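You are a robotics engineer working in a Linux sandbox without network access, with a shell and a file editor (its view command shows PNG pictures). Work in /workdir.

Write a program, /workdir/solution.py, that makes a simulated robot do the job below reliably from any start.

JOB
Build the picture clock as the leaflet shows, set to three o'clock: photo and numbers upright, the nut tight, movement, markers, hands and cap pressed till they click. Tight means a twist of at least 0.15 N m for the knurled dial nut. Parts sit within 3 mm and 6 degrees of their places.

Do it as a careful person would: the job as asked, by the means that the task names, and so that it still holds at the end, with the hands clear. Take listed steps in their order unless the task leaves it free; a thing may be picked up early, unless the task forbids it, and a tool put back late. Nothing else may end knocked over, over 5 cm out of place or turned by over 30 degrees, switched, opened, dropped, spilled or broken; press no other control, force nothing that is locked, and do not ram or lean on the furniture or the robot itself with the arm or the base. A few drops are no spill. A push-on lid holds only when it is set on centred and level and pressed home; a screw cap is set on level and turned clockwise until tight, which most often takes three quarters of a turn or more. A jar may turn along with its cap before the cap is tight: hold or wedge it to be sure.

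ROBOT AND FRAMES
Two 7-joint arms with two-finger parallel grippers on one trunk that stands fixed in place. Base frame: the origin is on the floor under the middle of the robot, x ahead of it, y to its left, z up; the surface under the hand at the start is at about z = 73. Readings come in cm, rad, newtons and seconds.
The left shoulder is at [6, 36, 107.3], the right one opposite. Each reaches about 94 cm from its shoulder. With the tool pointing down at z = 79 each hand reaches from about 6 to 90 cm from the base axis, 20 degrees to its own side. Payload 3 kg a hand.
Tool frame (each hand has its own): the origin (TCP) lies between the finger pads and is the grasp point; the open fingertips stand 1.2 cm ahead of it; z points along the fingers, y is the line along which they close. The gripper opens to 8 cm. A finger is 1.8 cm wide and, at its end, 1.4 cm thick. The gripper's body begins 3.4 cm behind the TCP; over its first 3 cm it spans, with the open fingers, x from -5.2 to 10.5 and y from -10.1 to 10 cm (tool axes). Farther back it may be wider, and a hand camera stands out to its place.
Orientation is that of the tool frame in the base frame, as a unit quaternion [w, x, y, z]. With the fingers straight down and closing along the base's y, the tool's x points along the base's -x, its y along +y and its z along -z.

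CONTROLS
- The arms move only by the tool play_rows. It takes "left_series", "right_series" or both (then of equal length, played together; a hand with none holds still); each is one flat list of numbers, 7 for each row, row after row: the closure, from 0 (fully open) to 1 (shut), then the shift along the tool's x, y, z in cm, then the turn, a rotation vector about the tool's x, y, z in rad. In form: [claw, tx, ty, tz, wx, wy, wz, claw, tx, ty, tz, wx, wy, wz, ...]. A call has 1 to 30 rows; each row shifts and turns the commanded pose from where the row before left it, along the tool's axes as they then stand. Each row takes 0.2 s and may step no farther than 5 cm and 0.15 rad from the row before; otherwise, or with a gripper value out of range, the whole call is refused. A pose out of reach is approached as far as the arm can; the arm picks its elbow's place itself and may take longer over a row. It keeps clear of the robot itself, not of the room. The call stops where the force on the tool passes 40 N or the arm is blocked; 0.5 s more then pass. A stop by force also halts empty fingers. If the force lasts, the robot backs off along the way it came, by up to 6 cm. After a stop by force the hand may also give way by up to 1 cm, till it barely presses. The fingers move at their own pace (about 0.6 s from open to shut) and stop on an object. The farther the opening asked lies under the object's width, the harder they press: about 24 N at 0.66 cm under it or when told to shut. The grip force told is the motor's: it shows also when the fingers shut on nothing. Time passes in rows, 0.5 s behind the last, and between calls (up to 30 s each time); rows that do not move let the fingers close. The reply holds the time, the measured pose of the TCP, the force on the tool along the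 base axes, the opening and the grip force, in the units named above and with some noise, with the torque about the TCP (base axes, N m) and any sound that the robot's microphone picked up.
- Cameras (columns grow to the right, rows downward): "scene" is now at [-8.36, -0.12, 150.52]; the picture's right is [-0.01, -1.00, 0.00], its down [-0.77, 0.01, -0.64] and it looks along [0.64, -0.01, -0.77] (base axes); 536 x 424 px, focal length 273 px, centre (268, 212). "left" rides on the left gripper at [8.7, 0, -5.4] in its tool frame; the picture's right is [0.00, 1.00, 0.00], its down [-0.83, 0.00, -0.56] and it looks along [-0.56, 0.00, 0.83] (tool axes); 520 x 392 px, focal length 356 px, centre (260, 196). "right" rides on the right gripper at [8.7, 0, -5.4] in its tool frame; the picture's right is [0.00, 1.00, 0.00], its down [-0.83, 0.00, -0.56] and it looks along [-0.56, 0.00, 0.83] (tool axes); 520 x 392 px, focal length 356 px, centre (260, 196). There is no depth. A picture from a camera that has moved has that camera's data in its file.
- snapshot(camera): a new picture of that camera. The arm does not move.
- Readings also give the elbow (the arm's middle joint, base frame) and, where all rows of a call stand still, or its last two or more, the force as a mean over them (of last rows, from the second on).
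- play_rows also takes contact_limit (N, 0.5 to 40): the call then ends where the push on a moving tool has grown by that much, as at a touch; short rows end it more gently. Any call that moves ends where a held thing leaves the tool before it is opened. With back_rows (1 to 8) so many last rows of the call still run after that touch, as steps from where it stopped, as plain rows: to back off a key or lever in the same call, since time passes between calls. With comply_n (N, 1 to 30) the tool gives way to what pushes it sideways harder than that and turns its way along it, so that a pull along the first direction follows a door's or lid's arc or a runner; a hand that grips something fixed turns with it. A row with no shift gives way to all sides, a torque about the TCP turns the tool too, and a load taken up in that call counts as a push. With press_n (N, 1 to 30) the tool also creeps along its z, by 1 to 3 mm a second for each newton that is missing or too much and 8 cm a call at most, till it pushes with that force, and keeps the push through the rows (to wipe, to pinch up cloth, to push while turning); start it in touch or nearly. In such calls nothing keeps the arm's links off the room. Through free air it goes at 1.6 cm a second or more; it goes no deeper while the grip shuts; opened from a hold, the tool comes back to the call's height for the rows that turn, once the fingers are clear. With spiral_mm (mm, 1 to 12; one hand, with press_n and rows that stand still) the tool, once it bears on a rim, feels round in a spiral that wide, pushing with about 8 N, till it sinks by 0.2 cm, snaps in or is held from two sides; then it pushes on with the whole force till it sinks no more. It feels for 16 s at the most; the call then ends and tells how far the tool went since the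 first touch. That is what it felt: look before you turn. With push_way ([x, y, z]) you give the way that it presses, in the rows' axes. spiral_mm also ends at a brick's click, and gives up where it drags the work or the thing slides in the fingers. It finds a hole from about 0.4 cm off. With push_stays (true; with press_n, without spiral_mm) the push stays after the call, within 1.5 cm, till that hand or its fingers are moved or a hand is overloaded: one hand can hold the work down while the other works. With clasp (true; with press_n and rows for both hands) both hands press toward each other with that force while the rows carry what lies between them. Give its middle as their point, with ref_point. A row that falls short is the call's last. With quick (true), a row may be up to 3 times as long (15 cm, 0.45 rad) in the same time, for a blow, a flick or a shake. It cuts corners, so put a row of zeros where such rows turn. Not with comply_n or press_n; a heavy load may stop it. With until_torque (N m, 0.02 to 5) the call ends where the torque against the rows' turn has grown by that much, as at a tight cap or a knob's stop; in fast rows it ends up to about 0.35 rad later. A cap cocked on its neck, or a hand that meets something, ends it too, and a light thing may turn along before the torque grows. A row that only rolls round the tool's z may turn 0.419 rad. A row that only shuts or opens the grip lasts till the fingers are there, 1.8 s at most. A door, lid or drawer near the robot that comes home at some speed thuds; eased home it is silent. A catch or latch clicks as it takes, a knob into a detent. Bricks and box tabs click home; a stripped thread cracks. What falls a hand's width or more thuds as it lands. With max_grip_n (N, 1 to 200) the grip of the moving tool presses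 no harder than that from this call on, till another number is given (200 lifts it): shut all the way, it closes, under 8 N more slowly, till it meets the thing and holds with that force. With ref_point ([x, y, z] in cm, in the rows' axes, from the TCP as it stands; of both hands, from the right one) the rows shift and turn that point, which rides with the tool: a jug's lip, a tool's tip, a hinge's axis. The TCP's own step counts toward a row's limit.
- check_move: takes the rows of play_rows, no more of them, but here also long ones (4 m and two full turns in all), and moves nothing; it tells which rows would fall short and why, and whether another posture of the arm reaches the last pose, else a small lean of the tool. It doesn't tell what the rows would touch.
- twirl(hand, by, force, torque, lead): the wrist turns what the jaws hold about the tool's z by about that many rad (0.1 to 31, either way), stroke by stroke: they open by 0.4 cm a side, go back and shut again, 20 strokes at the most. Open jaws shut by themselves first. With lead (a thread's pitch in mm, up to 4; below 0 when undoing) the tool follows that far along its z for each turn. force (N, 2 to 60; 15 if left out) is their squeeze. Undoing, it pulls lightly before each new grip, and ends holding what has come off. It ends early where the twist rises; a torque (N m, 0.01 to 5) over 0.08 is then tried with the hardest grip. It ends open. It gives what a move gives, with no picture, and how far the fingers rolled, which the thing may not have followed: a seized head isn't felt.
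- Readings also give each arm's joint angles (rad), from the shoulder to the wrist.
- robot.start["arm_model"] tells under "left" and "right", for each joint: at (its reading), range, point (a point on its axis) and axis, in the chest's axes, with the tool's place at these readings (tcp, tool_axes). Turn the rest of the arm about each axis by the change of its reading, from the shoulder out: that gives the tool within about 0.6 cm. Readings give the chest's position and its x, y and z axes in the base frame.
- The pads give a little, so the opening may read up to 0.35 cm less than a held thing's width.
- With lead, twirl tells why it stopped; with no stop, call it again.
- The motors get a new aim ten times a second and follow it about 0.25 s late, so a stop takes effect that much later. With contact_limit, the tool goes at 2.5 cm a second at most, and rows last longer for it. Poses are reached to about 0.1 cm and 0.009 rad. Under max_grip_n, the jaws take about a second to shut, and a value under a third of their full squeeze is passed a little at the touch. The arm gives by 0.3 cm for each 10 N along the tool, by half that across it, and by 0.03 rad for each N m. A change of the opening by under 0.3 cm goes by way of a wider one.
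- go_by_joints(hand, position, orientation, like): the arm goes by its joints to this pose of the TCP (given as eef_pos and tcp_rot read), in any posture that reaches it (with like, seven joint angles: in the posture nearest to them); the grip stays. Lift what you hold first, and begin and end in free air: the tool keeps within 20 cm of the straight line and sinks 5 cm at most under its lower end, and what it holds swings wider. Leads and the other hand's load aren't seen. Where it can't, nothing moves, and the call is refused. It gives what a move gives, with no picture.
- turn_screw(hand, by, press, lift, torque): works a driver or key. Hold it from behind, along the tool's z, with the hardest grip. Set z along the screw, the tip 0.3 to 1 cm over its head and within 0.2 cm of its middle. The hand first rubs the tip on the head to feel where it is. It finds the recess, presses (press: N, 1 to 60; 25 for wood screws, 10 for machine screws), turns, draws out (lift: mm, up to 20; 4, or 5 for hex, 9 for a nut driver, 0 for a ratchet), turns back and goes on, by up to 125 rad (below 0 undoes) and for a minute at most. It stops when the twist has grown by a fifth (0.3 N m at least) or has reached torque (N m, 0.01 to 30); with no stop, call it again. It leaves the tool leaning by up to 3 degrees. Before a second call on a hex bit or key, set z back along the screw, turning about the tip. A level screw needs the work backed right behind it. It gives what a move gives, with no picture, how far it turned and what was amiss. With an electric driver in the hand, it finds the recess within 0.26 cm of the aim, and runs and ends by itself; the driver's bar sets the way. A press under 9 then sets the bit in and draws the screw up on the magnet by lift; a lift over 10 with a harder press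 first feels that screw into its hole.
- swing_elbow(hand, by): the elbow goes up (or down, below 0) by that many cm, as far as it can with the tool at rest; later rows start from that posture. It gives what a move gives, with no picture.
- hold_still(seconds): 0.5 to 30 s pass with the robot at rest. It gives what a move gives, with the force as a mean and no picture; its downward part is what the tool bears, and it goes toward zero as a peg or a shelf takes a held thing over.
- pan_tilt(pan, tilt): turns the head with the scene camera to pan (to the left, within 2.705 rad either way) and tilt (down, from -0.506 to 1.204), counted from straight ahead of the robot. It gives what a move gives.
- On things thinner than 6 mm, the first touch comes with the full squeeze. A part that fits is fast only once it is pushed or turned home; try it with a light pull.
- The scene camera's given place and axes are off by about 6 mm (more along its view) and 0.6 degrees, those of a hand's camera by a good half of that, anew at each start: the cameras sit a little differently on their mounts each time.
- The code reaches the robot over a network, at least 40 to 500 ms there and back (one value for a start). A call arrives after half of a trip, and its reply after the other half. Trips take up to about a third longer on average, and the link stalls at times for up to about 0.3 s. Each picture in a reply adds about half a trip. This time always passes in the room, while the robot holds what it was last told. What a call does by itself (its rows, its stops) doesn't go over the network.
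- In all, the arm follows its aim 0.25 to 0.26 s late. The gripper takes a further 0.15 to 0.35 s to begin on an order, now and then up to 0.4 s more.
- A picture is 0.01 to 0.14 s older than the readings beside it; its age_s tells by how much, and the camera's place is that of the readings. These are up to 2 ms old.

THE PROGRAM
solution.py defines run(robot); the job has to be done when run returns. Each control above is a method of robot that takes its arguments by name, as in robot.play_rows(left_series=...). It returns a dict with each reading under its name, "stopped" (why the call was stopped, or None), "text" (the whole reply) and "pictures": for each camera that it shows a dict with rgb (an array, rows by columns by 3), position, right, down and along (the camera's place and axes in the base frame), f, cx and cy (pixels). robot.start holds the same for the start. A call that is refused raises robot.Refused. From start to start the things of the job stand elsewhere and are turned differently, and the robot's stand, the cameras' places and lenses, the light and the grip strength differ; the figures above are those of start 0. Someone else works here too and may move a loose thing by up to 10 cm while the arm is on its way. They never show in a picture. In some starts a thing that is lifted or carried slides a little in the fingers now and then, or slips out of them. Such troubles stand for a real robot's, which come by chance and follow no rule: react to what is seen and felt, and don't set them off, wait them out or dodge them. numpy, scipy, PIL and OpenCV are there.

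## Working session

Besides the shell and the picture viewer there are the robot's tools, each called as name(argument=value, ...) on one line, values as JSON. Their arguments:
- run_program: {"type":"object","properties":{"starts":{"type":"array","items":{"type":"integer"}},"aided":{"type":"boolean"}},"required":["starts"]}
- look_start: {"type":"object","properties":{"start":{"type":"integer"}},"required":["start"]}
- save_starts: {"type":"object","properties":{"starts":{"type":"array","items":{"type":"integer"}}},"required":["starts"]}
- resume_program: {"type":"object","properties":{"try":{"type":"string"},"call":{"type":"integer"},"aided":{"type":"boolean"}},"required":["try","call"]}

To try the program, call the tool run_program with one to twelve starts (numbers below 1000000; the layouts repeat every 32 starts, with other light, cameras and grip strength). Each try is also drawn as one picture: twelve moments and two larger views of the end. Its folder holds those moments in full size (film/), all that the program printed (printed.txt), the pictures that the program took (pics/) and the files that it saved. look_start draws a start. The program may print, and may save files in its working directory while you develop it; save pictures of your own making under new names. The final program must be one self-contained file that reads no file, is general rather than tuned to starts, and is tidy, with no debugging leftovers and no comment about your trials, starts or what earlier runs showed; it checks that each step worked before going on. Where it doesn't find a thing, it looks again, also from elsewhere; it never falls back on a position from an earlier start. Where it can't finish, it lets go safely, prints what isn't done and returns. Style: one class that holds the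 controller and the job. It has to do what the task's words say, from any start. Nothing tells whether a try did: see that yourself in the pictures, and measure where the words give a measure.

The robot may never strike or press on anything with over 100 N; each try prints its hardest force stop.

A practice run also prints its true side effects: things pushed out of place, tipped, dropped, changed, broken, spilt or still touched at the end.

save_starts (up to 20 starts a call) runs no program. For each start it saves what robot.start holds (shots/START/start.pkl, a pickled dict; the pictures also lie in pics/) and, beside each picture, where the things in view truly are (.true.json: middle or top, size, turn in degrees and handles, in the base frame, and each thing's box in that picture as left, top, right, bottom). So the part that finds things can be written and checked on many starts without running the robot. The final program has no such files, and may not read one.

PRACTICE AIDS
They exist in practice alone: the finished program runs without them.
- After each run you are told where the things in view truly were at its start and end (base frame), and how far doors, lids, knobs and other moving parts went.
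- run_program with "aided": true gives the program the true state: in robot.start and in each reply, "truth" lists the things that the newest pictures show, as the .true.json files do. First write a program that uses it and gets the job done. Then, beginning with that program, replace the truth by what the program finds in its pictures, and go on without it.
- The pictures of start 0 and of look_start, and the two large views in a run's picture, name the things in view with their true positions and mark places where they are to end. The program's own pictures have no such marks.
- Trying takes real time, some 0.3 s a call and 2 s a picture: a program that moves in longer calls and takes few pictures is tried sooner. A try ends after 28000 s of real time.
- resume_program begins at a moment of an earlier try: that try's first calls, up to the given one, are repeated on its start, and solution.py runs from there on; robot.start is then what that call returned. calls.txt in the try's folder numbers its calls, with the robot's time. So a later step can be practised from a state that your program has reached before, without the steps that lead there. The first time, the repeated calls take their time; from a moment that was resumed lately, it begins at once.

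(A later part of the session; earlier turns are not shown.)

```bash
cd /workdir; cat dev/c_scene.py
```

```text
# ---------------------------------------------------------------- the table, mapped from above

CELL, CORNER, CELLS = 0.2, np.array([24.0, -80.0]), (400, 740)
PLACES = np.float32(CORNER + CELL * np.moveaxis(np.indices(CELLS), 0, -1))


def map_pixels(points):
    """Column and row of base points on the map."""
    return ((np.asarray(points)[..., :2] - CORNER) / CELL)[..., ::-1]


def map_cells(points):
    column, row = np.moveaxis(np.int32(map_pixels(points) + 0.5), -1, 0)
    return np.clip(row, 0, CELLS[0] - 1), np.clip(column, 0, CELLS[1] - 1)


def map_place(cell):
    return CORNER + CELL * np.asarray(cell)


def away_from(place):
    """Each cell's distance from the place."""
    return np.linalg.norm(PLACES - np.float32(place[:2]), axis=-1)


def blurred(image, width):
    return cv2.GaussianBlur(np.float32(image), (0, 0), width / CELL)


def distance_to(mask):
    return CELL * cv2.distanceTransform(np.uint8(~mask), cv2.DIST_L2, cv2.DIST_MASK_PRECISE)


def from_above(view, image, height):
    """The image as it falls on a level plane that high over the table."""
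    plane = np.array([[0, CELL, CORNER[0]], [CELL, 0, CORNER[1]], [0, 0, TABLE + height]])
    plane[:, 2] -= view.eye
    lens = np.array([[view.f, 0, view.centre[0]], [0, view.f, view.centre[1]], [0, 0, 1]])
    return cv2.warpPerspective(image, lens @ view.pose[:3, :3].T @ plane, CELLS[::-1],
                               flags=cv2.INTER_LINEAR | cv2.WARP_INVERSE_MAP)


def votes(views, images, height, blockers=()):
    """The mean of the views' images on a level plane, and how many views see each cell."""
    total, count = 0, np.zeros(CELLS, np.uint16)
    for view, image in zip(views, images):
        seen = from_above(view, view.free, height)
        for corners in (carry(pose, body.corners) for model, pose in blockers for body in model.bodies):
            above = np.maximum(corners[:, 2:] - TABLE - height, 0)
            if above.any():
                throw = above / np.maximum(view.eye[2] - corners[:, 2:], 1)
                fill_hull(seen, map_pixels(corners + (corners - view.eye) * throw), 0)
        laid = from_above(view, image, height)
        total = total + np.uint16(cv2.bitwise_and(laid, laid, mask=seen)).reshape(CELLS + (-1,))
        count += seen
    return np.float32(total) / np.float32(255 * np.maximum(count, 1))[..., None], count


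def relief(things):
    """The height over the table of the things, given as (shape, pose), for each cell."""
    heights = np.zeros(CELLS, np.float32)
    bodies = [carry(pose, body.corners) for model, pose in things for body in model.bodies]
    for corners in sorted(bodies, key=lambda corners: corners[:, 2].max()):
        fill_hull(heights, map_pixels(corners), corners[:, 2].max() - TABLE)
    return heights


def find_board(views, holes, height, period):
    """The pose of the case or the rack, from the pattern of its holes."""
    greys = [np.log(np.float32(cv2.blur(view.rgb[..., 1], (3, 3))) + 10) for view in views]
    spots = [np.uint8(255 * ramp(cv2.morphologyEx(g, cv2.MORPH_BLACKHAT, np.ones((21, 21))), 0.1, 0.6)) for g in greys]
    mean, count = votes(views, spots, height)
    mean = mean[..., 0] * (count > 1)
    spot = np.clip(blurred(mean, 0.35) - blurred(mean, 1.0), -0.05, 0.1)
    tries = []
    for yaw in np.arange(0, period, 0.035):
        offsets = np.int32(np.round(carry(yawed((0, 0, 0), yaw), np.c_[holes, np.zeros(len(holes))])[:, :2] / CELL))
        total = sum(np.roll(spot, -offset, (0, 1)) for offset in offsets)
        tries.append((total.max(), yawed((*map_place(np.unravel_index(total.argmax(), CELLS)), TABLE), yaw)))
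    return max(tries, key=lambda found: found[0])[1]


def calibrate(views, boards, cameras):
    """Fits the boards, given as (shape, pose), and the errors of both cameras' mounts to all views at once."""
    spread = np.array([0.3, 0.3, 0.3, 0.01, 0.01, 0.01] * len(cameras) + list(FLAT) * len(boards))
    x = np.zeros(len(spread))

    def unpack(y):
        steps = y.reshape(-1, 6)
        return ({hand: rigid(step[:3], step[3:]) for hand, step in zip(cameras, steps)},
                [(model, nudged(pose, step)) for (model, pose), step in zip(boards, steps[len(cameras):])])

    def errors(y):
        faults, placed = unpack(y)
        return np.concatenate([misfit(edges, placed[k][1], edges.view.told @ faults[edges.view.hand])
                               for k, edges in matched])

    for reach in (0.8, 0.6, 0.4, 0.25, 0.15, 0.1):
        placed = unpack(x)[1]
        matched = [(k, match(edges, reach)) for k, (model, pose) in enumerate(placed)
                   for edges in traces(views, model, pose, placed[:k] + placed[k + 1:])]
        x = descend(errors, [edges for _, edges in matched], x, spread)
        for hand, fault in unpack(x)[0].items():
            cameras[hand].fault = fault
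        for view in views:
            aim_view(view, cameras[view.hand].fault)
    return [pose for _, pose in unpack(x)[1]]


def upright_case(views, pose):
    """Of the case's four quarter turns, the one whose pocket lies where the views show it."""
    turns = [pose @ yawed((0, 0, 0), k * QUARTER) for k in range(4)]
    return max(turns, key=lambda turn: agreement(views, SHAPES["pocket"], turn, [(SHAPES["case"], turn)]))


def find_walls(views, boards):
    """The heights of walls and leaning leaflets: wide areas without bare wood, other than the photo."""
    shares, count = votes(views, [view.paint for view in views], 0.1, boards)
    covered = (blurred(shares[..., 0], 0.3) > 0.55) & (relief(boards) == 0)
    cores, total = ndimage.label(distance_to(~covered) > 3.0)
    wide = (ndimage.sum_labels(cores > 0, cores, range(total + 1)) * CELL ** 2 > 45)[cores]
    walls = cv2.morphologyEx(np.uint8(covered & (distance_to(wide) < 4.5)), cv2.MORPH_OPEN, np.ones((7, 7))) > 0
    behind_foot = PLACES[..., 0] - np.maximum.accumulate(np.where(walls, 0, PLACES[..., 0]))
    heights = np.float32(walls * np.minimum(1 + behind_foot / LEAFLET_LEAN, 28))
    greys = [np.uint8(255 * ramp(-(hues(view.rgb) - view.wood).sum(2), 0.08, 0.2)) for view in views]
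    near = (np.abs(PLACES[..., 0] - 55) < 20) & (PLACES[..., 1] < -45) & (count > 0)
    side_wall = (votes(views, greys, 0.1, boards)[0][..., 0] * near).sum(0) > np.maximum(0.75 * near.sum(0), 65)
    heights[:, np.maximum.accumulate(side_wall[::-1])[::-1]] = 45
    heights[PLACES[..., 0] > 101.5] = 45
    return heights


def find_obstacles(views, boards, parts, walls):
    """Heights of all that has no model: columns through which no view shows bare wood."""
    images = [np.ascontiguousarray(view.paint[..., 0]) for view in views]
    heights, column = np.zeros(CELLS, np.float32), np.ones(CELLS, bool)
    for height in np.arange(0.2, 13, 1.0):
        shares, count = votes(views, images, height, boards)
        column &= (shares[..., 0] > 0.65) | (count == 0) & (height > 1)
        heights[column] = height + 1.0
    known = (distance_to((walls > 0) | (relief(boards[:1]) > 0)) < 3.0) | (relief(boards) > 0)
    known |= distance_to(relief([solid_of(part) for part in parts]) > 0) < np.where(heights < 7, 1.2, 0.6)
    heights = cv2.morphologyEx(np.float32(heights * ~known), cv2.MORPH_OPEN, np.ones((7, 7), np.uint8))
    return np.maximum(cv2.dilate(heights, np.ones((3, 3), np.uint8)), walls)


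# ---------------------------------------------------------------- loose parts

def solid_of(part):
    return SHAPES[part.kind], part.pose


def hub_of(part):
    return carry(part.pose, KINDS[part.kind].hub)


def resting(kind, tilt, yaw, place, floor):
    """The pose of a part that lies on the floor with its hub over the place."""
    pose = rigid(turn=(0, 0, yaw)) @ rigid(turn=(0, tilt, 0))
    pose[:2, 3] = place[:2] - carry(pose, KINDS[kind].hub)[:2]
    pose[2, 3] = floor - carry(pose, SHAPES[kind].corners)[:, 2].min()
    return pose


def find_blobs(views, floors, blockers):
    """For each paint, the cells that it covers on floors of the given heights."""
    best = np.zeros(CELLS + (4,), np.float32)
    for floor in np.unique(floors):
        near = (distance_to(floors == floor) < 0.6)[..., None]
        for height in (0.4, 1.25):
            best = np.maximum(best, near * votes(views, [view.paint for view in views], floor + height, blockers)[0])
    return {paint: ndimage.binary_fill_holes(blurred(best[..., PAINTS.index(paint)], 0.15) > 0.35)
            for paint in ("blue", "dark", "brass")}


def best_views(views, point, blockers, most):
    """The views that show this point largest."""
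    probes = point + np.c_[ring(0.8, count=4), np.zeros(4)]
    shown = [view for view in views if visible(view, probes, blockers).sum() > 1]
    return sorted(shown, key=lambda view: -magnification(view, point))[:most]


def merit(views, kind, pose, blockers=()):
    model = SHAPES[kind]
    return (agreement(views, model, pose, blockers) + contrast(views, model, pose, blockers=blockers)[0]) / 2


def guesses(views, kinds, spot):
    """For each part and way of lying that could give the blob: (contrast, kind, pose)."""
    for kind in kinds:
        known = KINDS[kind]
        if known.paint == spot.paint and known.widths[0] < spot.width < known.widths[1]:
            steps = np.linspace(-known.roam, known.roam, 7 if known.roam < 1 else 17)
            shifts = np.array(list(product(steps, steps, [0])))
            ways = [(tilt, yaws, spot.floor) for tilt, yaws in known.rests]
            if spot.in_socket and kind in ("tile", "stud"):
                ways.append((*known.rests[0], spot.floor - PIN))
            for tilt, yaws, level in ways:
                poses = [resting(kind, tilt, yaw, spot.place, level) for yaw in yaws]
                scores = np.array([contrast(views, SHAPES[kind], pose, shifts) for pose in poses])
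                turn, shift = np.unravel_index(scores.argmax(), scores.shape)
                yield scores.max(), kind, shifted(poses[turn], shifts[shift])


def identify(views, kinds, spot, blockers):
    """The part that explains a blob best, or None."""
    views = best_views(views, np.r_[spot.place, spot.floor + 1.0], blockers, 6)
    parts = []
    for score, kind, pose in sorted(guesses(views[:3], kinds, spot), key=lambda guess: -guess[0])[:5]:
        if score > 0.2:
            model, hub = SHAPES[kind], rigid(KINDS[kind].hub)
            pose = refine(views, model, pose, reaches=(0.5, 0.3, 0.2, 0.1, 0.05)[KINDS[kind].roam < 1:], blockers=blockers)
            for turn in KINDS[kind].twins:
                twin = refine(views, model, pose @ hub @ yawed((0, 0, 0), turn) @ inverse(hub), blockers=blockers)
                pose = max(pose, twin, key=lambda one: agreement(views, model, one, blockers))
            parts.append(Bag(kind=kind, pose=pose, merit=merit(views, kind, pose, blockers), width=spot.width,
                             number=None, inspected=False, layings=0))
    return max(parts, key=lambda part: part.merit, default=None)


def spot_at(place, paint, width, floors, sockets):
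    return Bag(place=place[:2], paint=paint, width=width, floor=TABLE + floors[map_cells(place)],
               in_socket=np.linalg.norm(sockets - place[:2], axis=1).min() < 0.9)


def find_parts(views, kinds, boards, sockets, wanted, known):
    """The loose parts of these kinds that the views show in the wanted cells, other than the known things."""
    floors, parts = relief(boards), []
    for paint, blob in find_blobs(views, floors, boards).items():
        untried = np.uint8(wanted)
        while any(KINDS[kind].paint == paint for kind in kinds):
            taken = distance_to(relief(known + [solid_of(part) for part in parts]) > 0) < 0.3
            depth = blurred(distance_to(taken | ~blob), 0.2) * untried
            cell = np.unravel_index(depth.argmax(), CELLS)
            spot = spot_at(map_place(cell), paint, float(depth[cell]), floors, sockets)
            if spot.width < (0.3 if paint == "brass" else 0.5):
                break
            cv2.circle(untried, (int(cell[1]), int(cell[0])), round(1.5 * spot.width / CELL), 0, -1)
            if not (spot.in_socket and paint == "dark" and spot.width < 0.8):
                part = identify(views, kinds, spot, boards)
                if part and part.merit > 0.36 and not taken[map_cells(hub_of(part))]:
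                    read_face(views, part, boards)
                    parts.append(part)
    return parts


def track(views, part, blockers):
    """The pose, near the part's last one, that the views bear out best."""
    model = SHAPES[part.kind]
    shifts = np.array(list(product(np.linspace(-0.6, 0.6, 9), np.linspace(-0.6, 0.6, 9), [0])))
    scores = contrast(views, model, part.pose, shifts, blockers) - 0.1 * np.linalg.norm(shifts, axis=1)
    spread = FLAT[:5] + (0,) if part.kind in ROUND and abs(part.pose[2, 2]) > 0.95 else FLAT
    poses = [refine(views, model, shifted(part.pose, shift), spread, blockers=blockers) for shift in (0, shifts[scores.argmax()])]
    return max(poses, key=lambda pose: merit(views, part.kind, pose, blockers))


def face_print(views, pose, half, height, blockers=()):
    """What the views show on a square of the part's upper face, its +y at the top; None if they don't show it."""
    steps = np.linspace(-half, half, 33)
    points = carry(pose, np.dstack([*np.meshgrid(steps, -steps), np.full((33, 33), height)]))
    patches = [sample(view.rgb, project(view, points)) for view in best_views(views, points[16, 16], blockers, 4)
               if unit(view.eye - points[16, 16]) @ pose[:3, 2] > 0.45
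               and visible(view, points[::8, ::8].reshape(-1, 3), blockers).all()]
    return np.median(patches[:3], 0) if patches else None


def numeral(number):
    """The look of a tile's underlined number, with a margin for shifts."""
    image = np.zeros((39 * 4, 39 * 4), np.uint8)
    for stroke in NUMERALS[number] + [[(-0.52, -0.85), (0.52, -0.85)]]:
        cv2.polylines(image, [np.int32(np.multiply(stroke, (58, -58)) + 78)], False, 255, 13, cv2.LINE_AA)
    return cv2.GaussianBlur(np.float32(cv2.resize(image, (39, 39), interpolation=cv2.INTER_AREA)), (0, 0), 0.9)


def read_face(views, part, blockers):
    """Reads a tile's number or the photo (number 0) and turns the part's pose so that the print is upright in it."""
    if part.kind not in ("tile", "photo"):
        return
    patch = face_print(views, part.pose, *((1.1, 1.7) if part.kind == "tile" else (4.4, 0.4)), blockers)
    if patch is None:
        return
    faces = [np.rot90(patch[..., 0], -turn).copy() for turn in range(4)]
    if part.kind == "tile":
        score, number, turn = max((cv2.matchTemplate(numeral(number), face, cv2.TM_CCOEFF_NORMED).max() - 0.7, number, turn)
                                  for number in NUMERALS for turn, face in enumerate(faces))
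    else:
        score, number, turn = max((np.log(face[:10].mean() / face[-10:].mean()) - 0.15, 0, turn) for turn, face in enumerate(faces))
    if score > 0:
        part.number, part.pose = number, part.pose @ yawed((0, 0, 0), turn * QUARTER)
```

```bash
cd /workdir; cat dev/d_reach.py; cat dev/z_debug.py
```

```text
# ---------------------------------------------------------------- room for the hand and reach of the arm

SIDES = {"left": 1, "right": -1}
PARKED = {hand: tool_pose((40, 37 * side, 108), 0) for hand, side in SIDES.items()}


def lattice(xs, ys, zs, spacing):
    """Points on the sides and on the leading face of a box in the tool's frame."""
    points = np.array(list(product(*(np.linspace(*ends, 2 + int(np.ptp(ends) / spacing)) for ends in (xs, ys, zs)))))
    return points[(points == points.max(0)).any(1) | (points == points.min(0))[:, :2].any(1)]


FINGER = np.vstack([lattice((-0.9, 0.9), (0, 1.4), (-0.7, 1.2), 0.65),
                    [(x, y, z) for x in (-1.1, 0, 1.1) for y, z in ((2.1, -1.6), (2.8, -2.6))]])
BODY = np.vstack([lattice((-2.1, 2.1), (-10.2, 10.2), (-4.6, -3.4), 1.3), lattice((-2.2, 2.2), (-10.2, 10.2), (-13, -6), 2.3),
                  lattice((-5.2, -2), (-1.6, 1.6), (-8.5, -4.5), 1.3), lattice((3, 11), (-1.5, 1.5), (-8.3, -4.9), 1.4),
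                  *[np.c_[ring(4.6, count=14), np.full(14, z)] for z in (-11, -14, -17, -20, -23, -27)]])
WRIST = np.vstack([np.c_[ring(7 * np.cos(a), count=14), np.full(14, -7 * np.sin(a))] for a in (0, 0.6, 1.1, 1.4)])


def widened(heights):
    """The heights as the fingers and the hand's body must respect them, each with three growing margins."""
    def grown(margin):
        size = 2 * round(margin / CELL) + 1
        return cv2.dilate(heights, cv2.getStructuringElement(cv2.MORPH_ELLIPSE, (size, size))) + TABLE

    return Bag(fingers=np.dstack([grown(margin) + 0.08 for margin in (0.2, 0.4, 0.8)]),
               body=np.dstack([grown(margin) + over for margin, over in ((0.8, 0.35), (1.4, 0.5), (2.6, 0.8))]))


def posture(hand, tools):
    """For each tool pose: the wrist's place, the arm's spare reach, the yaw, and the last joint's turn off its middle."""
    shoulder, along = np.array([6, 36 * SIDES[hand], 107.3]), tools[:, :3, 2]
    flange = tools[:, :3, 3] - 20.7 * along
    outward = unit((flange - shoulder) * (1, 1, 0))
    wrist = flange - 8.8 * unit(outward - along * (outward * along).sum(1, keepdims=True))
    middle = np.arctan2(outward[:, 1], outward[:, 0]) - SIDES[hand] * np.pi / 4
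    twist = wrap(np.arctan2(-tools[:, 0, 1], tools[:, 1, 1]) - middle)
    return Bag(wrist=wrist, slack=71.9 - np.linalg.norm(wrist - shoulder, axis=1), yaw=middle + twist, twist=np.abs(twist))


def intrusion(heights, tools, points, origins=None):
    """For each tool pose and margin, how far the points lie under the heights."""
    world = (points @ tools[:, :3, :3].transpose(0, 2, 1) if origins is None else points) \
        + (tools[:, :3, 3] if origins is None else origins)[:, None]
    return (heights[map_cells(world)] - np.float32(world[..., 2:])).max(1)


def finger_points(opening):
    return np.vstack([(FINGER + (0, opening / 2, 0)) * (1, side, 1) for side in (1, -1)])


def effort(hand, tools, opening, room, lenient=False):
    """How awkward each tool pose is for the hand: 0 with room and reach to spare, infinite where it can't be."""
    tools = np.reshape(tools, (-1, 4, 4))
    arm, across = posture(hand, tools), -SIDES[hand] * tools[:, 1, 3]
    cost = ramp(-arm.slack, -4, -0.7) + 0.6 * ramp(arm.twist, 1.2, 2.55) + ramp(across, 6, 24)
    cost[(arm.slack < 0.7 - lenient) | (arm.slack > 45) | (arm.twist > 2.55 + 0.25 * lenient) | (across > 24 + lenient)] = np.inf
    possible = np.flatnonzero(np.isfinite(cost))
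    for chunk in (possible[k:k + 300] for k in range(0, len(possible), 300)):
        for depth in (intrusion(room.fingers, tools[chunk], finger_points(opening)),
                      np.maximum(intrusion(room.body, tools[chunk], BODY),
                                 intrusion(room.body, tools[chunk], WRIST, arm.wrist[chunk]))):
            cost[chunk] += np.array([np.inf, 1.2, 0.35, 0])[(depth <= 0).sum(1)]
    return cost


def path(hand, start, end, step=4.0, turn=0.14):
    """Tool poses from start (left out) to end, turning the way that the last joint allows."""
    ends = np.array([start, end])
    first, last = (np.r_[tool[:3, 3], yaw, turn_between(np.eye(4), inverse(tool_pose((0, 0, 0), yaw)) @ tool)]
                   for tool, yaw in zip(ends, posture(hand, ends).yaw))
    way = last - first
    count = int(max(np.linalg.norm(way[:3]) / step, (abs(way[3]) + np.linalg.norm(way[4:])) / turn)) + 1
    return [tool_pose(x[:3], x[3]) @ rigid(turn=x[4:]) for x in np.linspace(first, last, count + 1)[1:]]


def sweep(hand, start, goals, step=4.0, turn=0.14):
    poses = [start]
    for goal in goals:
        poses += path(hand, poses[-1], goal, step, turn)
    return poses


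def raised(tool, by):
    return shifted(tool, by * UP)


def route(hand, start, end, load, room):
    """Waypoints from start to end: up as far as the fingers and their load need, across and down."""
    def drawn_in(tool, by, height):
        inward = np.r_[(42, 8 * SIDES[hand]) - tool[:2, 3], 0]
        return shifted(tool, inward * min(1, by / (np.linalg.norm(inward) + 1e-6)) + max(0, height - tool[2, 3]) * UP)

    def waypoints(first, last, height):
        return [drawn_in(start, 0, height), drawn_in(start, first, height), drawn_in(end, last, height), drawn_in(end, 0, height)]

    options = []
    for first, last in ((0, 0), (10, 0), (0, 10), (10, 10), (22, 22)):
        tools = np.array(sweep(hand, start, waypoints(first, last, 0), 1.5))
        arm = posture(hand, tools)
        depth = np.max([intrusion(room.body, tools, load), intrusion(room.body, tools, BODY),
                        intrusion(room.body, tools, WRIST, arm.wrist)], 0) + 1.0
        for margin, risk in enumerate((8, 3, 0)):
            height = np.max((tools[:, 2, 3] + depth[:, margin])[depth[:, margin] > 0], initial=TABLE)
            cost = risk + max(0, height - 82) + 0.3 * (first + last) + 20 * max(0, 0.5 - arm.slack.min())
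            options.append((cost, first, last, height))
    _, first, last, height = min(options)
    if height > 112:
        raise RuntimeError("there is no clear way for the hand")
    return waypoints(first, last, height) + [end]


# ---------------------------------------------------------------- the leaflet's steps and how to hold the parts

def handling(width, band, low, entry, force):
    """How to hold and fit a part: its width between the fingers, the heights on it that they may pinch, the
    least height of the fingertips over its foot, how high over its seat it can first touch, and the push."""
    return Bag(width=width, band=band, low=low, entry=entry, force=force)


HANDLING = {
    "movement": handling(1.2, (2.2, 3.8), 2.0, 3.1, 20), "photo": handling(3.36, (0.45, 1.4), 0.57, 4.5, 10),
    "nut": handling(2.6, (0, 0.76), 0.2, 3.1, 5), "tile": handling(2.6, (0.8, 1.7), 1.08, 0.8, 12),
    "stud": handling(1.6, (0.8, 1.6), 1.08, 0.8, 12), "hour": handling(1.8, (0, 0.8), 0.2, 2.2, 12),
    "minute": handling(1.8, (0, 0.8), 0.2, 1.3, 12), "cap": handling(1.62, (0, 0.8), 0.18, 0.5, 12),
}
BLADES = {"hour": (1, 0, 0), "minute": (0, 1, 0)}


def leaflet_steps(case):
    def step(name, kind, seat, number=None):
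        return Bag(name=name, kind=kind, seat=rigid(seat), number=number)

    holes = sorted(STUD_HOLES, key=lambda hole: carry(case, (*hole, 0))[1])
    return [step("movement", "movement", (0, 0, 0.5)), step("photo", "photo", (0, 0, 2.3), 0), step("nut", "nut", (0, 0, 3.7)),
            *[step(f"tile {number}", "tile", (*hole, CASE_TOP - PIN), number) for number, hole in TILE_HOLES.items()],
            *[step(f"stud {k + 1}", "stud", (*hole, CASE_TOP - PIN)) for k, hole in enumerate(holes)],
            step("hour hand", "hour", (0, 0, 4.6)), step("minute hand", "minute", (0, 0, 5.5)), step("cap", "cap", (0, 0, 6.3))]


def upright(part):
    return lean(part.pose) < 0.2


def lowest(points, pose):
    return carry(pose, points)[:, 2].min()


def grasps(part):
    """Ways to pinch the part, as a list of groups of (tool pose, cost); those of a group differ only by a shift."""
    how, axis = HANDLING[part.kind], part.pose[:3, 2]
    line = carry(part.pose, np.outer(np.linspace(*how.band, 17), UP))
    if upright(part):
        limit, pitches = part.pose[2, 3] + how.low, (0, -0.2, 0.2, -0.35, 0.35, -0.5, 0.5, -0.65, -0.8)
    else:
        limit, pitches = lowest(SHAPES[part.kind].corners, part.pose) + 0.15, np.arange(-0.88, 0.6, 0.08)
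    if abs(axis[2]) < 0.95:
        yaws = np.arctan2(axis[1], axis[0]) + turns(2)
    else:
        yaws = heading(part.pose) + turns(4 if part.kind == "tile" else 24)
    groups = []
    for yaw, pitch in product(yaws, pitches):
        tool, cost = tool_pose(line[8], yaw, pitch), (2.5 if upright(part) else 0.5) * abs(pitch)
        if part.kind in BLADES:
            toward_camera = tool_pose((0, 0, 0), yaw)[:3, 0] @ part.pose[:3, :3] @ BLADES[part.kind]
            cost += 0.8 * (1 - toward_camera) if abs(toward_camera) > 0.6 else np.inf
        tool = raised(tool, max(limit - lowest(FINGER, tool), -0.3))
        group = []
        for slide in np.linspace(-1.6, 1.6, 17):
            slid = shifted(tool, slide * np.array([np.cos(yaw), np.sin(yaw), 0]))
            x, _, z = ((line - slid[:3, 3]) @ slid[:3, :3]).T
            pinched = (np.abs(x) < 0.75) & (z < 1.2)
            length = pinched.mean() * np.ptp(how.band)
            if length > 0.28 and cost < np.inf:
                group.append((slid, cost + 4 * max(0, 0.55 - length) + 0.8 * abs(x[pinched].mean())))
        if group:
            groups.append(sorted(group, key=lambda grasp: grasp[1])[:6])
    return groups


def pickups(part, hand, opening, room):
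    """The grasps that the hand can reach, as (the tool's pose in the part's frame, cost)."""
    groups = grasps(part)
    costs = iter(effort(hand, [tool for group in groups for tool, _ in group], opening, room))
    best = [min(((tool, cost + next(costs)) for tool, cost in group), key=lambda grasp: grasp[1]) for group in groups]
    return [(inverse(part.pose) @ tool, cost) for tool, cost in best if cost < np.inf]


def layings(part, hold, spots, yaw):
    """Poses to put the held part down in, as (pose, cost): upright, or else nearer to it than it lies now."""
    now, axis = lean(part.pose), (part.pose @ hold)[:3, 1]
    tilts = [(0, 0)] if upright(part) else [(0, 0), (0.15, 1.5), (0.95, 4), (QUARTER, 5), (1.75, 5.5), (1.85, 6.5), (1.95, 8)]
    toward_upright = np.sign(np.cross(part.pose[:3, 2], UP) @ axis) if now < 3 else 0
    for (tilt, cost), way in product(tilts, (1, -1)):
        if way == (toward_upright or 1) or now >= 3:
            turned = rigid(turn=way * (now - tilt) * axis) @ part.pose
            if (tilt == 0 or tilt < now - 0.4) and (turned @ hold)[2, 2] < -0.6:
                turned = raised(turned, TABLE - min(lowest(SHAPES[part.kind].corners, turned), lowest(FINGER, turned @ hold) - 0.12))
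                fall = lowest(SHAPES[part.kind].corners, turned) - TABLE
                for turn in turns(12):
                    pose = yawed((0, 0, 0), turn) @ turned
                    astray = 0 if part.kind in ROUND else 0.2 * abs(wrap(heading(pose) - yaw))
                    for place, crowding in spots:
                        yield shifted(pose, np.r_[place - pose[:2, 3], 0]), cost + crowding + astray + (10 if tilt < 0.2 else 1) * fall


def cheapest_moves(hand, options, release, room, opening):
    """Of the options (hold, end pose of the part, cost), those whose end the hand can reach, with their whole cost."""
    costs = effort(hand, [end @ hold for hold, end, _ in options], release, room) + [cost for _, _, cost in options]
    return [Bag(hand=hand, hold=options[k][0], end=options[k][1], cost=costs[k], opening=opening)
            for k in np.argsort(costs)[:12] if costs[k] < np.inf]


def open_spots(heights, count=3):
    """Places on the table where both hands have the most room to put a part down, as (place, cost)."""
    cost = (ramp(-distance_to(heights > 0), -8, -2.5) * 3 + ramp(-distance_to(heights > 3), -13, -5)
            + np.linalg.norm((PLACES - (44, 0)) / (14, 22), axis=-1) ** 2 + 9 * (PLACES[..., 0] < 36))
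    spots = []
    for _ in range(count):
        cell = np.unravel_index(cost.argmin(), CELLS)
        spots.append((map_place(cell), 0.5 * cost[cell]))
        cost[away_from(map_place(cell)) < 7] = np.inf
    return spots


def viewing_pose(point, yaw, pitch, distance):
    """The tool pose whose camera looks at the point from that far."""
    camera = tool_pose((0, 0, 0), yaw, pitch) @ MOUNT
    return tool_pose(point - distance * camera[:3, 2] - camera[:3, 3], yaw, pitch)


# ================= development wrapper =================
import pickle, time, os, traceback, copy
cv2.setNumThreads(1)
np.set_printoptions(precision=2, suppress=True, linewidth=200, legacy='1.25')
LOG = open('log.txt', 'w'); CTX = open('ctx.pkl', 'wb'); T0 = time.time()
class Proxy:
    def __init__(s, robot): s.r = robot; s.start = robot.start; s.Refused = robot.Refused; s.n = 0; s.t = 0; s.truth = None; s.last = robot.start
    def __getattr__(s, name):
        def call(**k):
            try: rep = getattr(s.r, name)(**k)
            except s.Refused as e: log('  REFUSED', name, str(e)[:200]); raise
            s.n += 1; s.t = rep.get('t', s.t); s.truth = rep.get('truth') or s.truth
            opts = {a: b for a, b in k.items() if 'series' not in a and a != 'push_way'}
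            if name == 'check_move':
                if 'every row' not in rep['text']: log('  check_move', rep['text'][:200])
            elif name != 'snapshot':
                h = B.hand or 'right'; heard = re.findall(r'heard[^\n]*', rep['text'])
                if opts or rep['stopped'] or heard or VERBOSE:
                    log('   ', name, opts, 'pos', rep[h + '_eef_pos'], 'F', rep[h + '_contact_force'], 'w', rep[h + '_width'], (rep['stopped'] or '')[:110], *heard)
                if name == 'twirl': log('     ', [l for l in rep['text'].split('\n') if 'roll' in l][:1])
            return rep
        return call
VERBOSE = False
def log(*a): print(f'{R.n:4d} {R.t:6.0f}', *a, file=LOG, flush=True)
def pp(p): return f'[{p[0,3]:.2f} {p[1,3]:.2f} {p[2,3]:.2f} h{np.degrees(heading(p)):.1f} l{np.degrees(lean(p)):.1f}]'
def tp(p): return f'[{p[0,3]:.2f} {p[1,3]:.2f} {p[2,3]:.2f} y{np.degrees(np.arctan2(-p[0,1],p[1,1])):.0f} p{np.degrees(np.arcsin(p[2,0])):.0f}]'
def dp(a, b): return f'd{b[:3,3]-a[:3,3]} r{np.degrees(turn_between(a,b))}'
def pt(p): return f'{p.kind}{"" if p.number is None else p.number}{pp(p.pose)} m{p.merit:.2f}'
def true_near(at):
    ts = [t for t in R.truth or [] if 'case' not in t['name'] and 'rack' not in t['name']]
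    if not ts: return ''
    t = min(ts, key=lambda t: np.linalg.norm(np.array(t['centre']) - at)); return f"TRUE {t['name']} {t['centre']} y{t.get('yaw')} t{t.get('tilt')}"
def state(s): return {k: v for k, v in vars(s).items() if k not in ('robot', 'reading', 'walls', 'obstacles', 'stage')}
class Debug(ClockBuilder):
    stage = ''
    def look(s):
        v = super().look()
        pickle.dump(dict(n=R.n, stage=s.stage, hand=v.hand, width=v.width, told=v.told, f=v.f, state=state(s)), CTX); CTX.flush(); return v
    def survey(s):
        s.stage = 'survey'; log('SURVEY'); t = time.process_time(); super().survey()
        log('  case', pp(s.case), 'rack', pp(s.rack), 'cpu', round(time.process_time() - t))
        for p in s.loose: log('   ', pt(p))
        pickle.dump((np.float16(s.walls), np.float16(s.obstacles)), open(f'maps{R.n}.pkl', 'wb'))
    def search(s, place):
        s.stage = 'search'; old = list(s.loose); log('  search', place); super().search(place)
        log('    new', [pt(p) for p in s.loose if not any(p is o for o in old)], 'gone', [pt(o) for o in old if not any(p is o for p in s.loose)])
    def attempt(s, step):
        log('STEP', step.name, f'real {time.time()-T0:.0f} cpu {time.process_time():.0f}'); pickle.dump(state(s), open(f'st/{R.n}.pkl', 'wb'))
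        return super().attempt(step)
    def choose(s, step):
        p, m = super().choose(step); log('  choose', pt(p), m.hand, 'final' if m.final else 'aside', f'cost {m.cost:.1f} open {m.opening:.1f}', tp(p.pose @ m.hold), '->', tp(m.end @ m.hold)); return p, m
    def inspect(s, part, move):
        s.stage = 'inspect'; a = part.pose; ok = None
        try: ok = super().inspect(part, move); return ok
        finally: log('  inspect', ok, pt(part), dp(a, part.pose), true_near(hub_of(part)))
    def pick(s, part, move):
        s.stage = 'pick'; g = part.pose @ move.hold; super().pick(part, move); log('  picked w', s.width())
    def check_hold(s, view):
        a = s.held.pose; r = super().check_hold(view); m = SHAPES[s.held.part.kind]; p = view.tool @ s.held.pose
        log('  hold', dp(a, s.held.pose), f'agr {agreement([view], m, view.tool @ a):.2f}->{agreement([view], m, p):.2f}', 'mid', carry(p, m.middle), pp(p), true_near(carry(p, m.middle))); return r
    def check_case(s, view, *a):
        b = s.case
        try: return super().check_case(view, *a)
        finally: log('  case', pp(s.case), dp(b, s.case)[:22], f"agr {agreement([view], SHAPES['case face'], s.case, s.built()):.2f}")
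    def insert(s, *a): s.stage = 'insert'; return super().insert(*a)
    def lay(s, end): s.stage = 'lay'; log('  lay', pp(end)); return super().lay(end)
    def push_home(s, step):
        ok = super().push_home(step); log('  home', ok, pp(inverse(s.case) @ s.tool() @ s.held.pose), 'seat', pp(step.seat)); return ok
    def verify(s, step):
        s.stage = 'verify'; return super().verify(step)
    def free_hand(s): s.stage = 'free'; log('FREE'); return super().free_hand()
_print = print
def print(*a, **k):
    if not k: _print(f'{R.n:4d} {R.t:6.0f} !!', *a, file=LOG, flush=True)
    _print(*a, **k)
RESUME = None
def run(robot):
    global R, B
    os.makedirs('st', exist_ok=True); R = Proxy(robot); B = Debug(R)
    try:
        if RESUME:
            d, n = RESUME; d = '/workdir/runs/' + d; R.n = n; vars(B).update(pickle.load(open(f'{d}/st/{n}.pkl', 'rb')))
            f = max((int(f[4:-4]) for f in os.listdir(d) if f.startswith('maps') and int(f[4:-4]) <= n))
            B.walls, B.obstacles = map(np.float32, pickle.load(open(f'{d}/maps{f}.pkl', 'rb')))
            pickle.dump((np.float16(B.walls), np.float16(B.obstacles)), open(f'maps{n}.pkl', 'wb'))
            if 'left_eef_pos' not in B.reading: B.reading = R.hold_still(seconds=0.5)
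        B.build()
    except Exception:
        log(traceback.format_exc()); _print(traceback.format_exc()[-600:])
    log('END', f'real {time.time()-T0:.0f} cpu {time.process_time():.0f}')
```

```bash
cd /workdir; sed -n 1,270p dev/e_job.py
```

```text
# ---------------------------------------------------------------- the robot at work

SURVEY = [(x, y, yaw, pitch) for x, yaw, pitch, ys in (
    (58, -0.7, -0.05, (-28, -18, -8, 2)), (58, 0.7, -0.05, (-2, -12, -22, -32)), (36, 0, -0.2, (-32, -21, -10, 1))) for y in ys]
NUT_TORQUE = 0.25
GIVE = 0.03  # cm that the arm gives for each newton


class ClockBuilder:
    """Moves the arms, keeps track of the parts and works through the leaflet's steps.

    A step that goes wrong raises RuntimeError; the hand is then freed and the step is tried afresh.
    """

    def __init__(self, robot):
        self.robot, self.reading = robot, robot.start
        self.closure = dict.fromkeys(SIDES, 0.0)
        self.hand = "right"
        self.cameras = {}
        self.case = self.rack = self.walls = self.obstacles = self.held = None
        self.loose, self.fitted, self.leads, self.steps = [], [], [], []
        self.clicks = 0

    # -------- arms

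    def tool(self, hand=None):
        hand = hand or self.hand
        turn = Rotation.from_quat(np.roll(self.reading[f"{hand}_tcp_rot"], -1)).as_rotvec()
        return rigid(self.reading[f"{hand}_eef_pos"], turn)

    def width(self):
        return self.reading[f"{self.hand}_width"]

    def note(self, reply):
        """Keeps a reply's readings and counts the clicks heard. True if nothing stopped the call."""
        self.reading = reply
        words = re.findall("[a-z]+", reply["text"])
        self.clicks += words.count("snap") - words.count("pop")
        return not reply["stopped"]

    def series(self, hand, poses):
        """The argument of play_rows that leads through the poses."""
        steps = [inverse(first) @ second for first, second in zip(poses, poses[1:])]
        rows = [(self.closure[hand], *step[:3, 3], *turn_between(np.eye(4), step)) for step in steps]
        return {f"{hand}_series": [float(value) for row in rows for value in row]}

    def play(self, poses, **options):
        """Plays the hand through the poses. True if it got to the last one."""
        for first in range(0, len(poses) - 1, 30):
            done = self.note(self.robot.play_rows(**self.series(self.hand, poses[first:first + 31]), **options))
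            if self.held and self.width() < 0.6 * HANDLING[self.held.part.kind].width:
                self.leads += [self.tool()[:3, 3], poses[first][:3, 3]]
                self.held = None
                raise RuntimeError("the part slipped out of the fingers")
            if not done:
                return False
        return True

    def move(self, goals, step=4.0):
        """Moves through free air, coming to rest at each goal."""
        poses = [self.tool()]
        for goal in goals:
            if goal is goals[-1] or np.abs(goal - poses[-1]).max() > 0.01:
                poses += path(self.hand, poses[-1], goal, step) + [goal]
        if not self.play(poses):
            raise RuntimeError(f"the arm was stopped: {self.reading['stopped']}")
        if np.linalg.norm(self.tool()[:3, 3] - goals[-1][:3, 3]) > 1.0:
            raise RuntimeError("the arm fell short")

    def settle(self, goal):
        """Makes up for the arm's friction with a few small corrections."""
        for _ in range(3):
            if np.abs(goal - self.tool())[:3, 3].max() > 0.04 or np.linalg.norm(turn_between(self.tool(), goal)) > 0.005:
                self.move([goal], 1.5)

    def creep(self, goal, limit, step=0.25):
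        """Goes slowly toward the goal. False if a touch of limit newtons came first."""
        return self.play(sweep(self.hand, self.tool(), [goal, goal], step), contact_limit=limit)

    def grip(self, width):
        self.closure[self.hand] = 1 - width / 8
        self.play([self.tool()] * 2)

    def rise(self, by):
        self.move([raised(self.tool(), by)], 1.5)

    def travel(self, goal, opening=None):
        """Takes the hand and its load to the goal, over all that stands between."""
        load = finger_points(max(self.width(), opening or 0))
        if self.held:
            load = np.vstack([load, carry(self.held.pose, SHAPES[self.held.part.kind].points)])
        waypoints = route(self.hand, self.tool(), goal, load, self.room())
        if opening:
            self.closure[self.hand] = 1 - opening / 8
        self.move(waypoints, 3.0 if self.held else 4.0)

    def use(self, hand):
        """Makes this the working hand; the other one goes out of its way."""
        for self.hand in SIDES:
            if self.hand != hand and gap(self.tool(), PARKED[self.hand]) > 2:
                self.travel(PARKED[self.hand])
        self.hand = hand

    def within_reach(self, hand, goals):
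        self.use(hand)
        poses = sweep(hand, self.tool(), goals, 100, 1.0)
        return "every row is in reach" in self.robot.check_move(**self.series(hand, poses))["text"]

    # -------- what stands where

    def boards(self):
        """What parts can lie on."""
        photo = [(SHAPES["photo"], self.case @ step.seat) for step in self.fitted if step.kind == "photo"]
        return [(SHAPES["case"], self.case), (SHAPES["rack"], self.rack)] + photo

    def built(self):
        return [(SHAPES[step.kind], self.case @ step.seat) for step in self.fitted]

    def solids(self, without=None):
        return (self.boards()[:2] + self.built() + [(SHAPES["hanger"], self.case)]
                + [solid_of(part) for part in self.loose if part is not without])

    def heights(self, without=None):
        return np.maximum(self.obstacles, relief(self.solids(without)))

    def room(self, without=None):
        return widened(self.heights(without))

    def sockets(self):
        return np.vstack([carry(pose, np.c_[holes, np.zeros(len(holes))])[:, :2] for pose, holes in (
            (self.case, [*TILE_HOLES.values(), *STUD_HOLES]), (self.rack, RACK_ROUND_HOLES + RACK_SQUARE_HOLES))])

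    def kinds_left(self):
        return list(dict.fromkeys(step.kind for step in self.steps[len(self.fitted):]))

    def forget(self, part):
        self.loose = [other for other in self.loose if other is not part]

    # -------- looking

    def picture(self, hand):
        return self.robot.snapshot(camera=hand)["pictures"][hand]

    def look(self):
        return make_view(self.picture(self.hand), self.hand, self.width(), self.cameras[self.hand])

    def look_at(self, point, earlier=(), distance=27):
        """A view of the point from the best place within reach, away from the earlier views' places."""
        tools = np.array([viewing_pose(point, yaw, pitch, distance) for yaw in turns(12) for pitch in (-0.4, -0.15, 0.15, 0.45)])
        eyes = (tools @ MOUNT)[:, :3, 3]
        cost = (np.tile([0, 0.2, 0.6, 1.2], 12) + 10 * (tools[:, 0, 3] > 78)
                + [5 * hidden(point[None], eye, self.boards())[0] for eye in eyes]
                + sum(3 * np.exp(-((eyes - view.eye) ** 2).sum(1) / 100) for view in earlier))
        room, options = self.room(), []
        for hand in SIDES:
            turn = np.abs(posture(hand, tools).yaw - posture(hand, self.tool(hand)[None]).yaw)
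            total = cost + effort(hand, tools, 8, room) + 0.15 * turn + 0.5 * (hand != self.hand)
            options += [(total[k], hand, k) for k in np.flatnonzero(np.isfinite(total))]
        for _, hand, k in sorted(options)[:5]:
            if self.within_reach(hand, [tools[k]]):
                self.travel(tools[k], 8)
                return [self.look()]
        return []

    def scan(self):
        """Both hands take pictures of the table from well above it."""
        pictures = {hand: [] for hand in SIDES}
        self.closure = dict.fromkeys(SIDES, 0.0)
        for x, y, yaw, pitch in SURVEY:
            goals = {"left": tool_pose((0, 0, 0), yaw, pitch), "right": tool_pose((0, 0, 0), yaw or min(0, y / 64), pitch)}
            ways = {hand: sweep(hand, self.tool(hand), [shifted(goal, (x, y + 42 * (hand == "left"), 105) - (goal @ MOUNT)[:3, 3])], 4.5)
                    for hand, goal in goals.items()}
            rows, series = max(map(len, ways.values())) + 1, {}
            for hand, poses in ways.items():
                series.update(self.series(hand, poses + poses[-1:] * (rows - len(poses))))
            if not self.note(self.robot.play_rows(**series)):
                raise RuntimeError(f"the arms were stopped: {self.reading['stopped']}")
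            for hand in SIDES:
                pictures[hand].append(self.picture(hand))
        for hand in SIDES:
            self.cameras.setdefault(hand, Bag(fault=np.eye(4), wood=wood_hue(pictures[hand])))
        return [make_view(picture, hand, 8, self.cameras[hand]) for hand in SIDES for picture in pictures[hand]]

    def find_boards(self, views):
        case = find_board(views, [*TILE_HOLES.values(), *STUD_HOLES], CASE_TOP, QUARTER)
        rack = find_board(views, RACK_ROUND_HOLES + RACK_SQUARE_HOLES, RACK_TOP, np.pi)
        case, rack = calibrate(views, [(SHAPES["case face"], case), (SHAPES["rack"], rack)], self.cameras)
        if agreement(views, SHAPES["case face"], case) < 0.3:
            raise RuntimeError("the case was not found")
        self.case = upright_case(views, case)
        self.rack = max(rack, rack @ yawed((0, 0, 0), np.pi), key=lambda pose: agreement(views, SHAPES["rack"], pose))
        self.steps = leaflet_steps(self.case)

    def survey(self):
        """Maps the table: the case, the rack, what is in the way, and the loose parts."""
        if self.obstacles is not None:
            self.use(None)
            self.hand = "right"
        views = self.scan()
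        if self.case is None:
            self.find_boards(views)
        self.walls = find_walls(views, self.boards())
        self.obstacles = np.maximum(self.walls, 10 * (PLACES[..., 0] > 30), dtype=np.float32)
        unseen = ((distance_to(self.walls > 0) > 2) & (relief(self.boards()) == 0)
                  & (np.abs(PLACES - (63, -11)) < (32, 61)).all(-1))
        for _ in range(4):
            unseen &= votes(views, [view.free for view in views], 0.8, self.boards())[1] < 2
            need = blurred(unseen, 4.0) * unseen
            if need.max() < 0.04:
                break
            place = map_place(np.unravel_index(need.argmax(), CELLS))
            views += self.look_at(np.r_[place, TABLE + 0.8], views)
            unseen &= away_from(place) > 7
        self.walls = find_walls(views, self.boards())
        self.take_stock(views, np.ones(CELLS, bool) if self.fitted else relief(self.boards()[:1]) == 0)
        self.obstacles = find_obstacles(views, self.boards(), self.loose, self.walls)

    def take_stock(self, views, wanted):
        """Brings the list of loose parts up to date for the wanted cells."""
        boards, wanted = self.boards(), wanted & (distance_to(self.walls > 0) > 1.0)
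        for part in self.loose:
            shown = best_views(views, hub_of(part), boards, 4)
            if shown and wanted[map_cells(hub_of(part))] and merit(shown, part.kind, part.pose, boards) < 0.3:
                self.forget(part)
        known = self.built()[2 * (len(self.fitted) > 1):] + [(SHAPES["hanger"], self.case)] + [solid_of(part) for part in self.loose]
        self.loose += find_parts(views, self.kinds_left(), boards, self.sockets(), wanted, known)

    def search(self, place):
        """Looks from two sides for parts around the place."""
        point, views = np.r_[place[:2], TABLE + 0.8 + relief(self.boards())[map_cells(place)]], []
        for _ in range(2):
            views += self.look_at(point, views)
        if views:
            self.take_stock(views, away_from(place) < 16)

    def check_case(self, view, play):
        """Follows the case, which may have shifted by about play."""
        blockers = self.built() + ([(SHAPES[self.held.part.kind], view.tool @ self.held.pose)] if self.held else [])
        pose = refine([view], SHAPES["case face"], self.case, (play, play, 0, 0, 0, play / 10), (2 * play, play, 0.1, 0.05), blockers)
        if agreement([view], SHAPES["case face"], pose, blockers) < 0.2:
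            raise RuntimeError("the case is not where it was")
        self.case = pose

    def check_hold(self, view):
        """Measures how the part sits in the fingers, where it may have slid or swung."""
        kind, start = self.held.part.kind, view.tool @ self.held.pose
        model = SHAPES[kind]
        pinch = view.tool @ rigid(carry(self.held.pose, np.mean(HANDLING[kind].band) * UP))

        def fit(shift, swing, spread):
            guess = pinch @ rigid(shift, (0, swing, 0)) @ inverse(pinch) @ start
            pose = refine([view], model, guess, spread, (0.15, 0.1, 0.05), frame=pinch)
            return agreement([view], model, pose), inverse(view.tool) @ pose

        firm = max((fit((x, 0, 0), 0, (0.1, 0.05, 0.03, 0.005, 0.01, 0.04)) for x in (0, -0.2, 0.2)), key=lambda one: one[0])
        slid = max((fit((x, 0, z), swing, (0.15, 0.05, 0.25, 0.02, 0.15, 0.15))
                    for x, z in ((0, 0), (0, 0.35), (-0.35, 0), (0.35, 0)) for swing in (-0.3, 0, 0.3)), key=lambda one: one[0])
        log('  firm', round(firm[0], 2), 'slid', round(slid[0], 2), dp(self.held.pose, slid[1]))  #DBG
        self.held.pose = (slid if slid[0] > firm[0] + 0.12 else firm)[1]

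    # -------- choosing a part and a way to move it

    def candidates(self, step):
        """The loose parts that are, or on a closer look may be, the step's part; the likeliest first."""
        def doubt(part):
            if part.kind == step.kind and part.number in (step.number, None):
                return (part.number != step.number) + 0.5 * (not upright(part)) + (part.merit < 0.44)
            return 3 - part.merit if KINDS[part.kind].paint == KINDS[step.kind].paint and not part.inspected else np.inf
```

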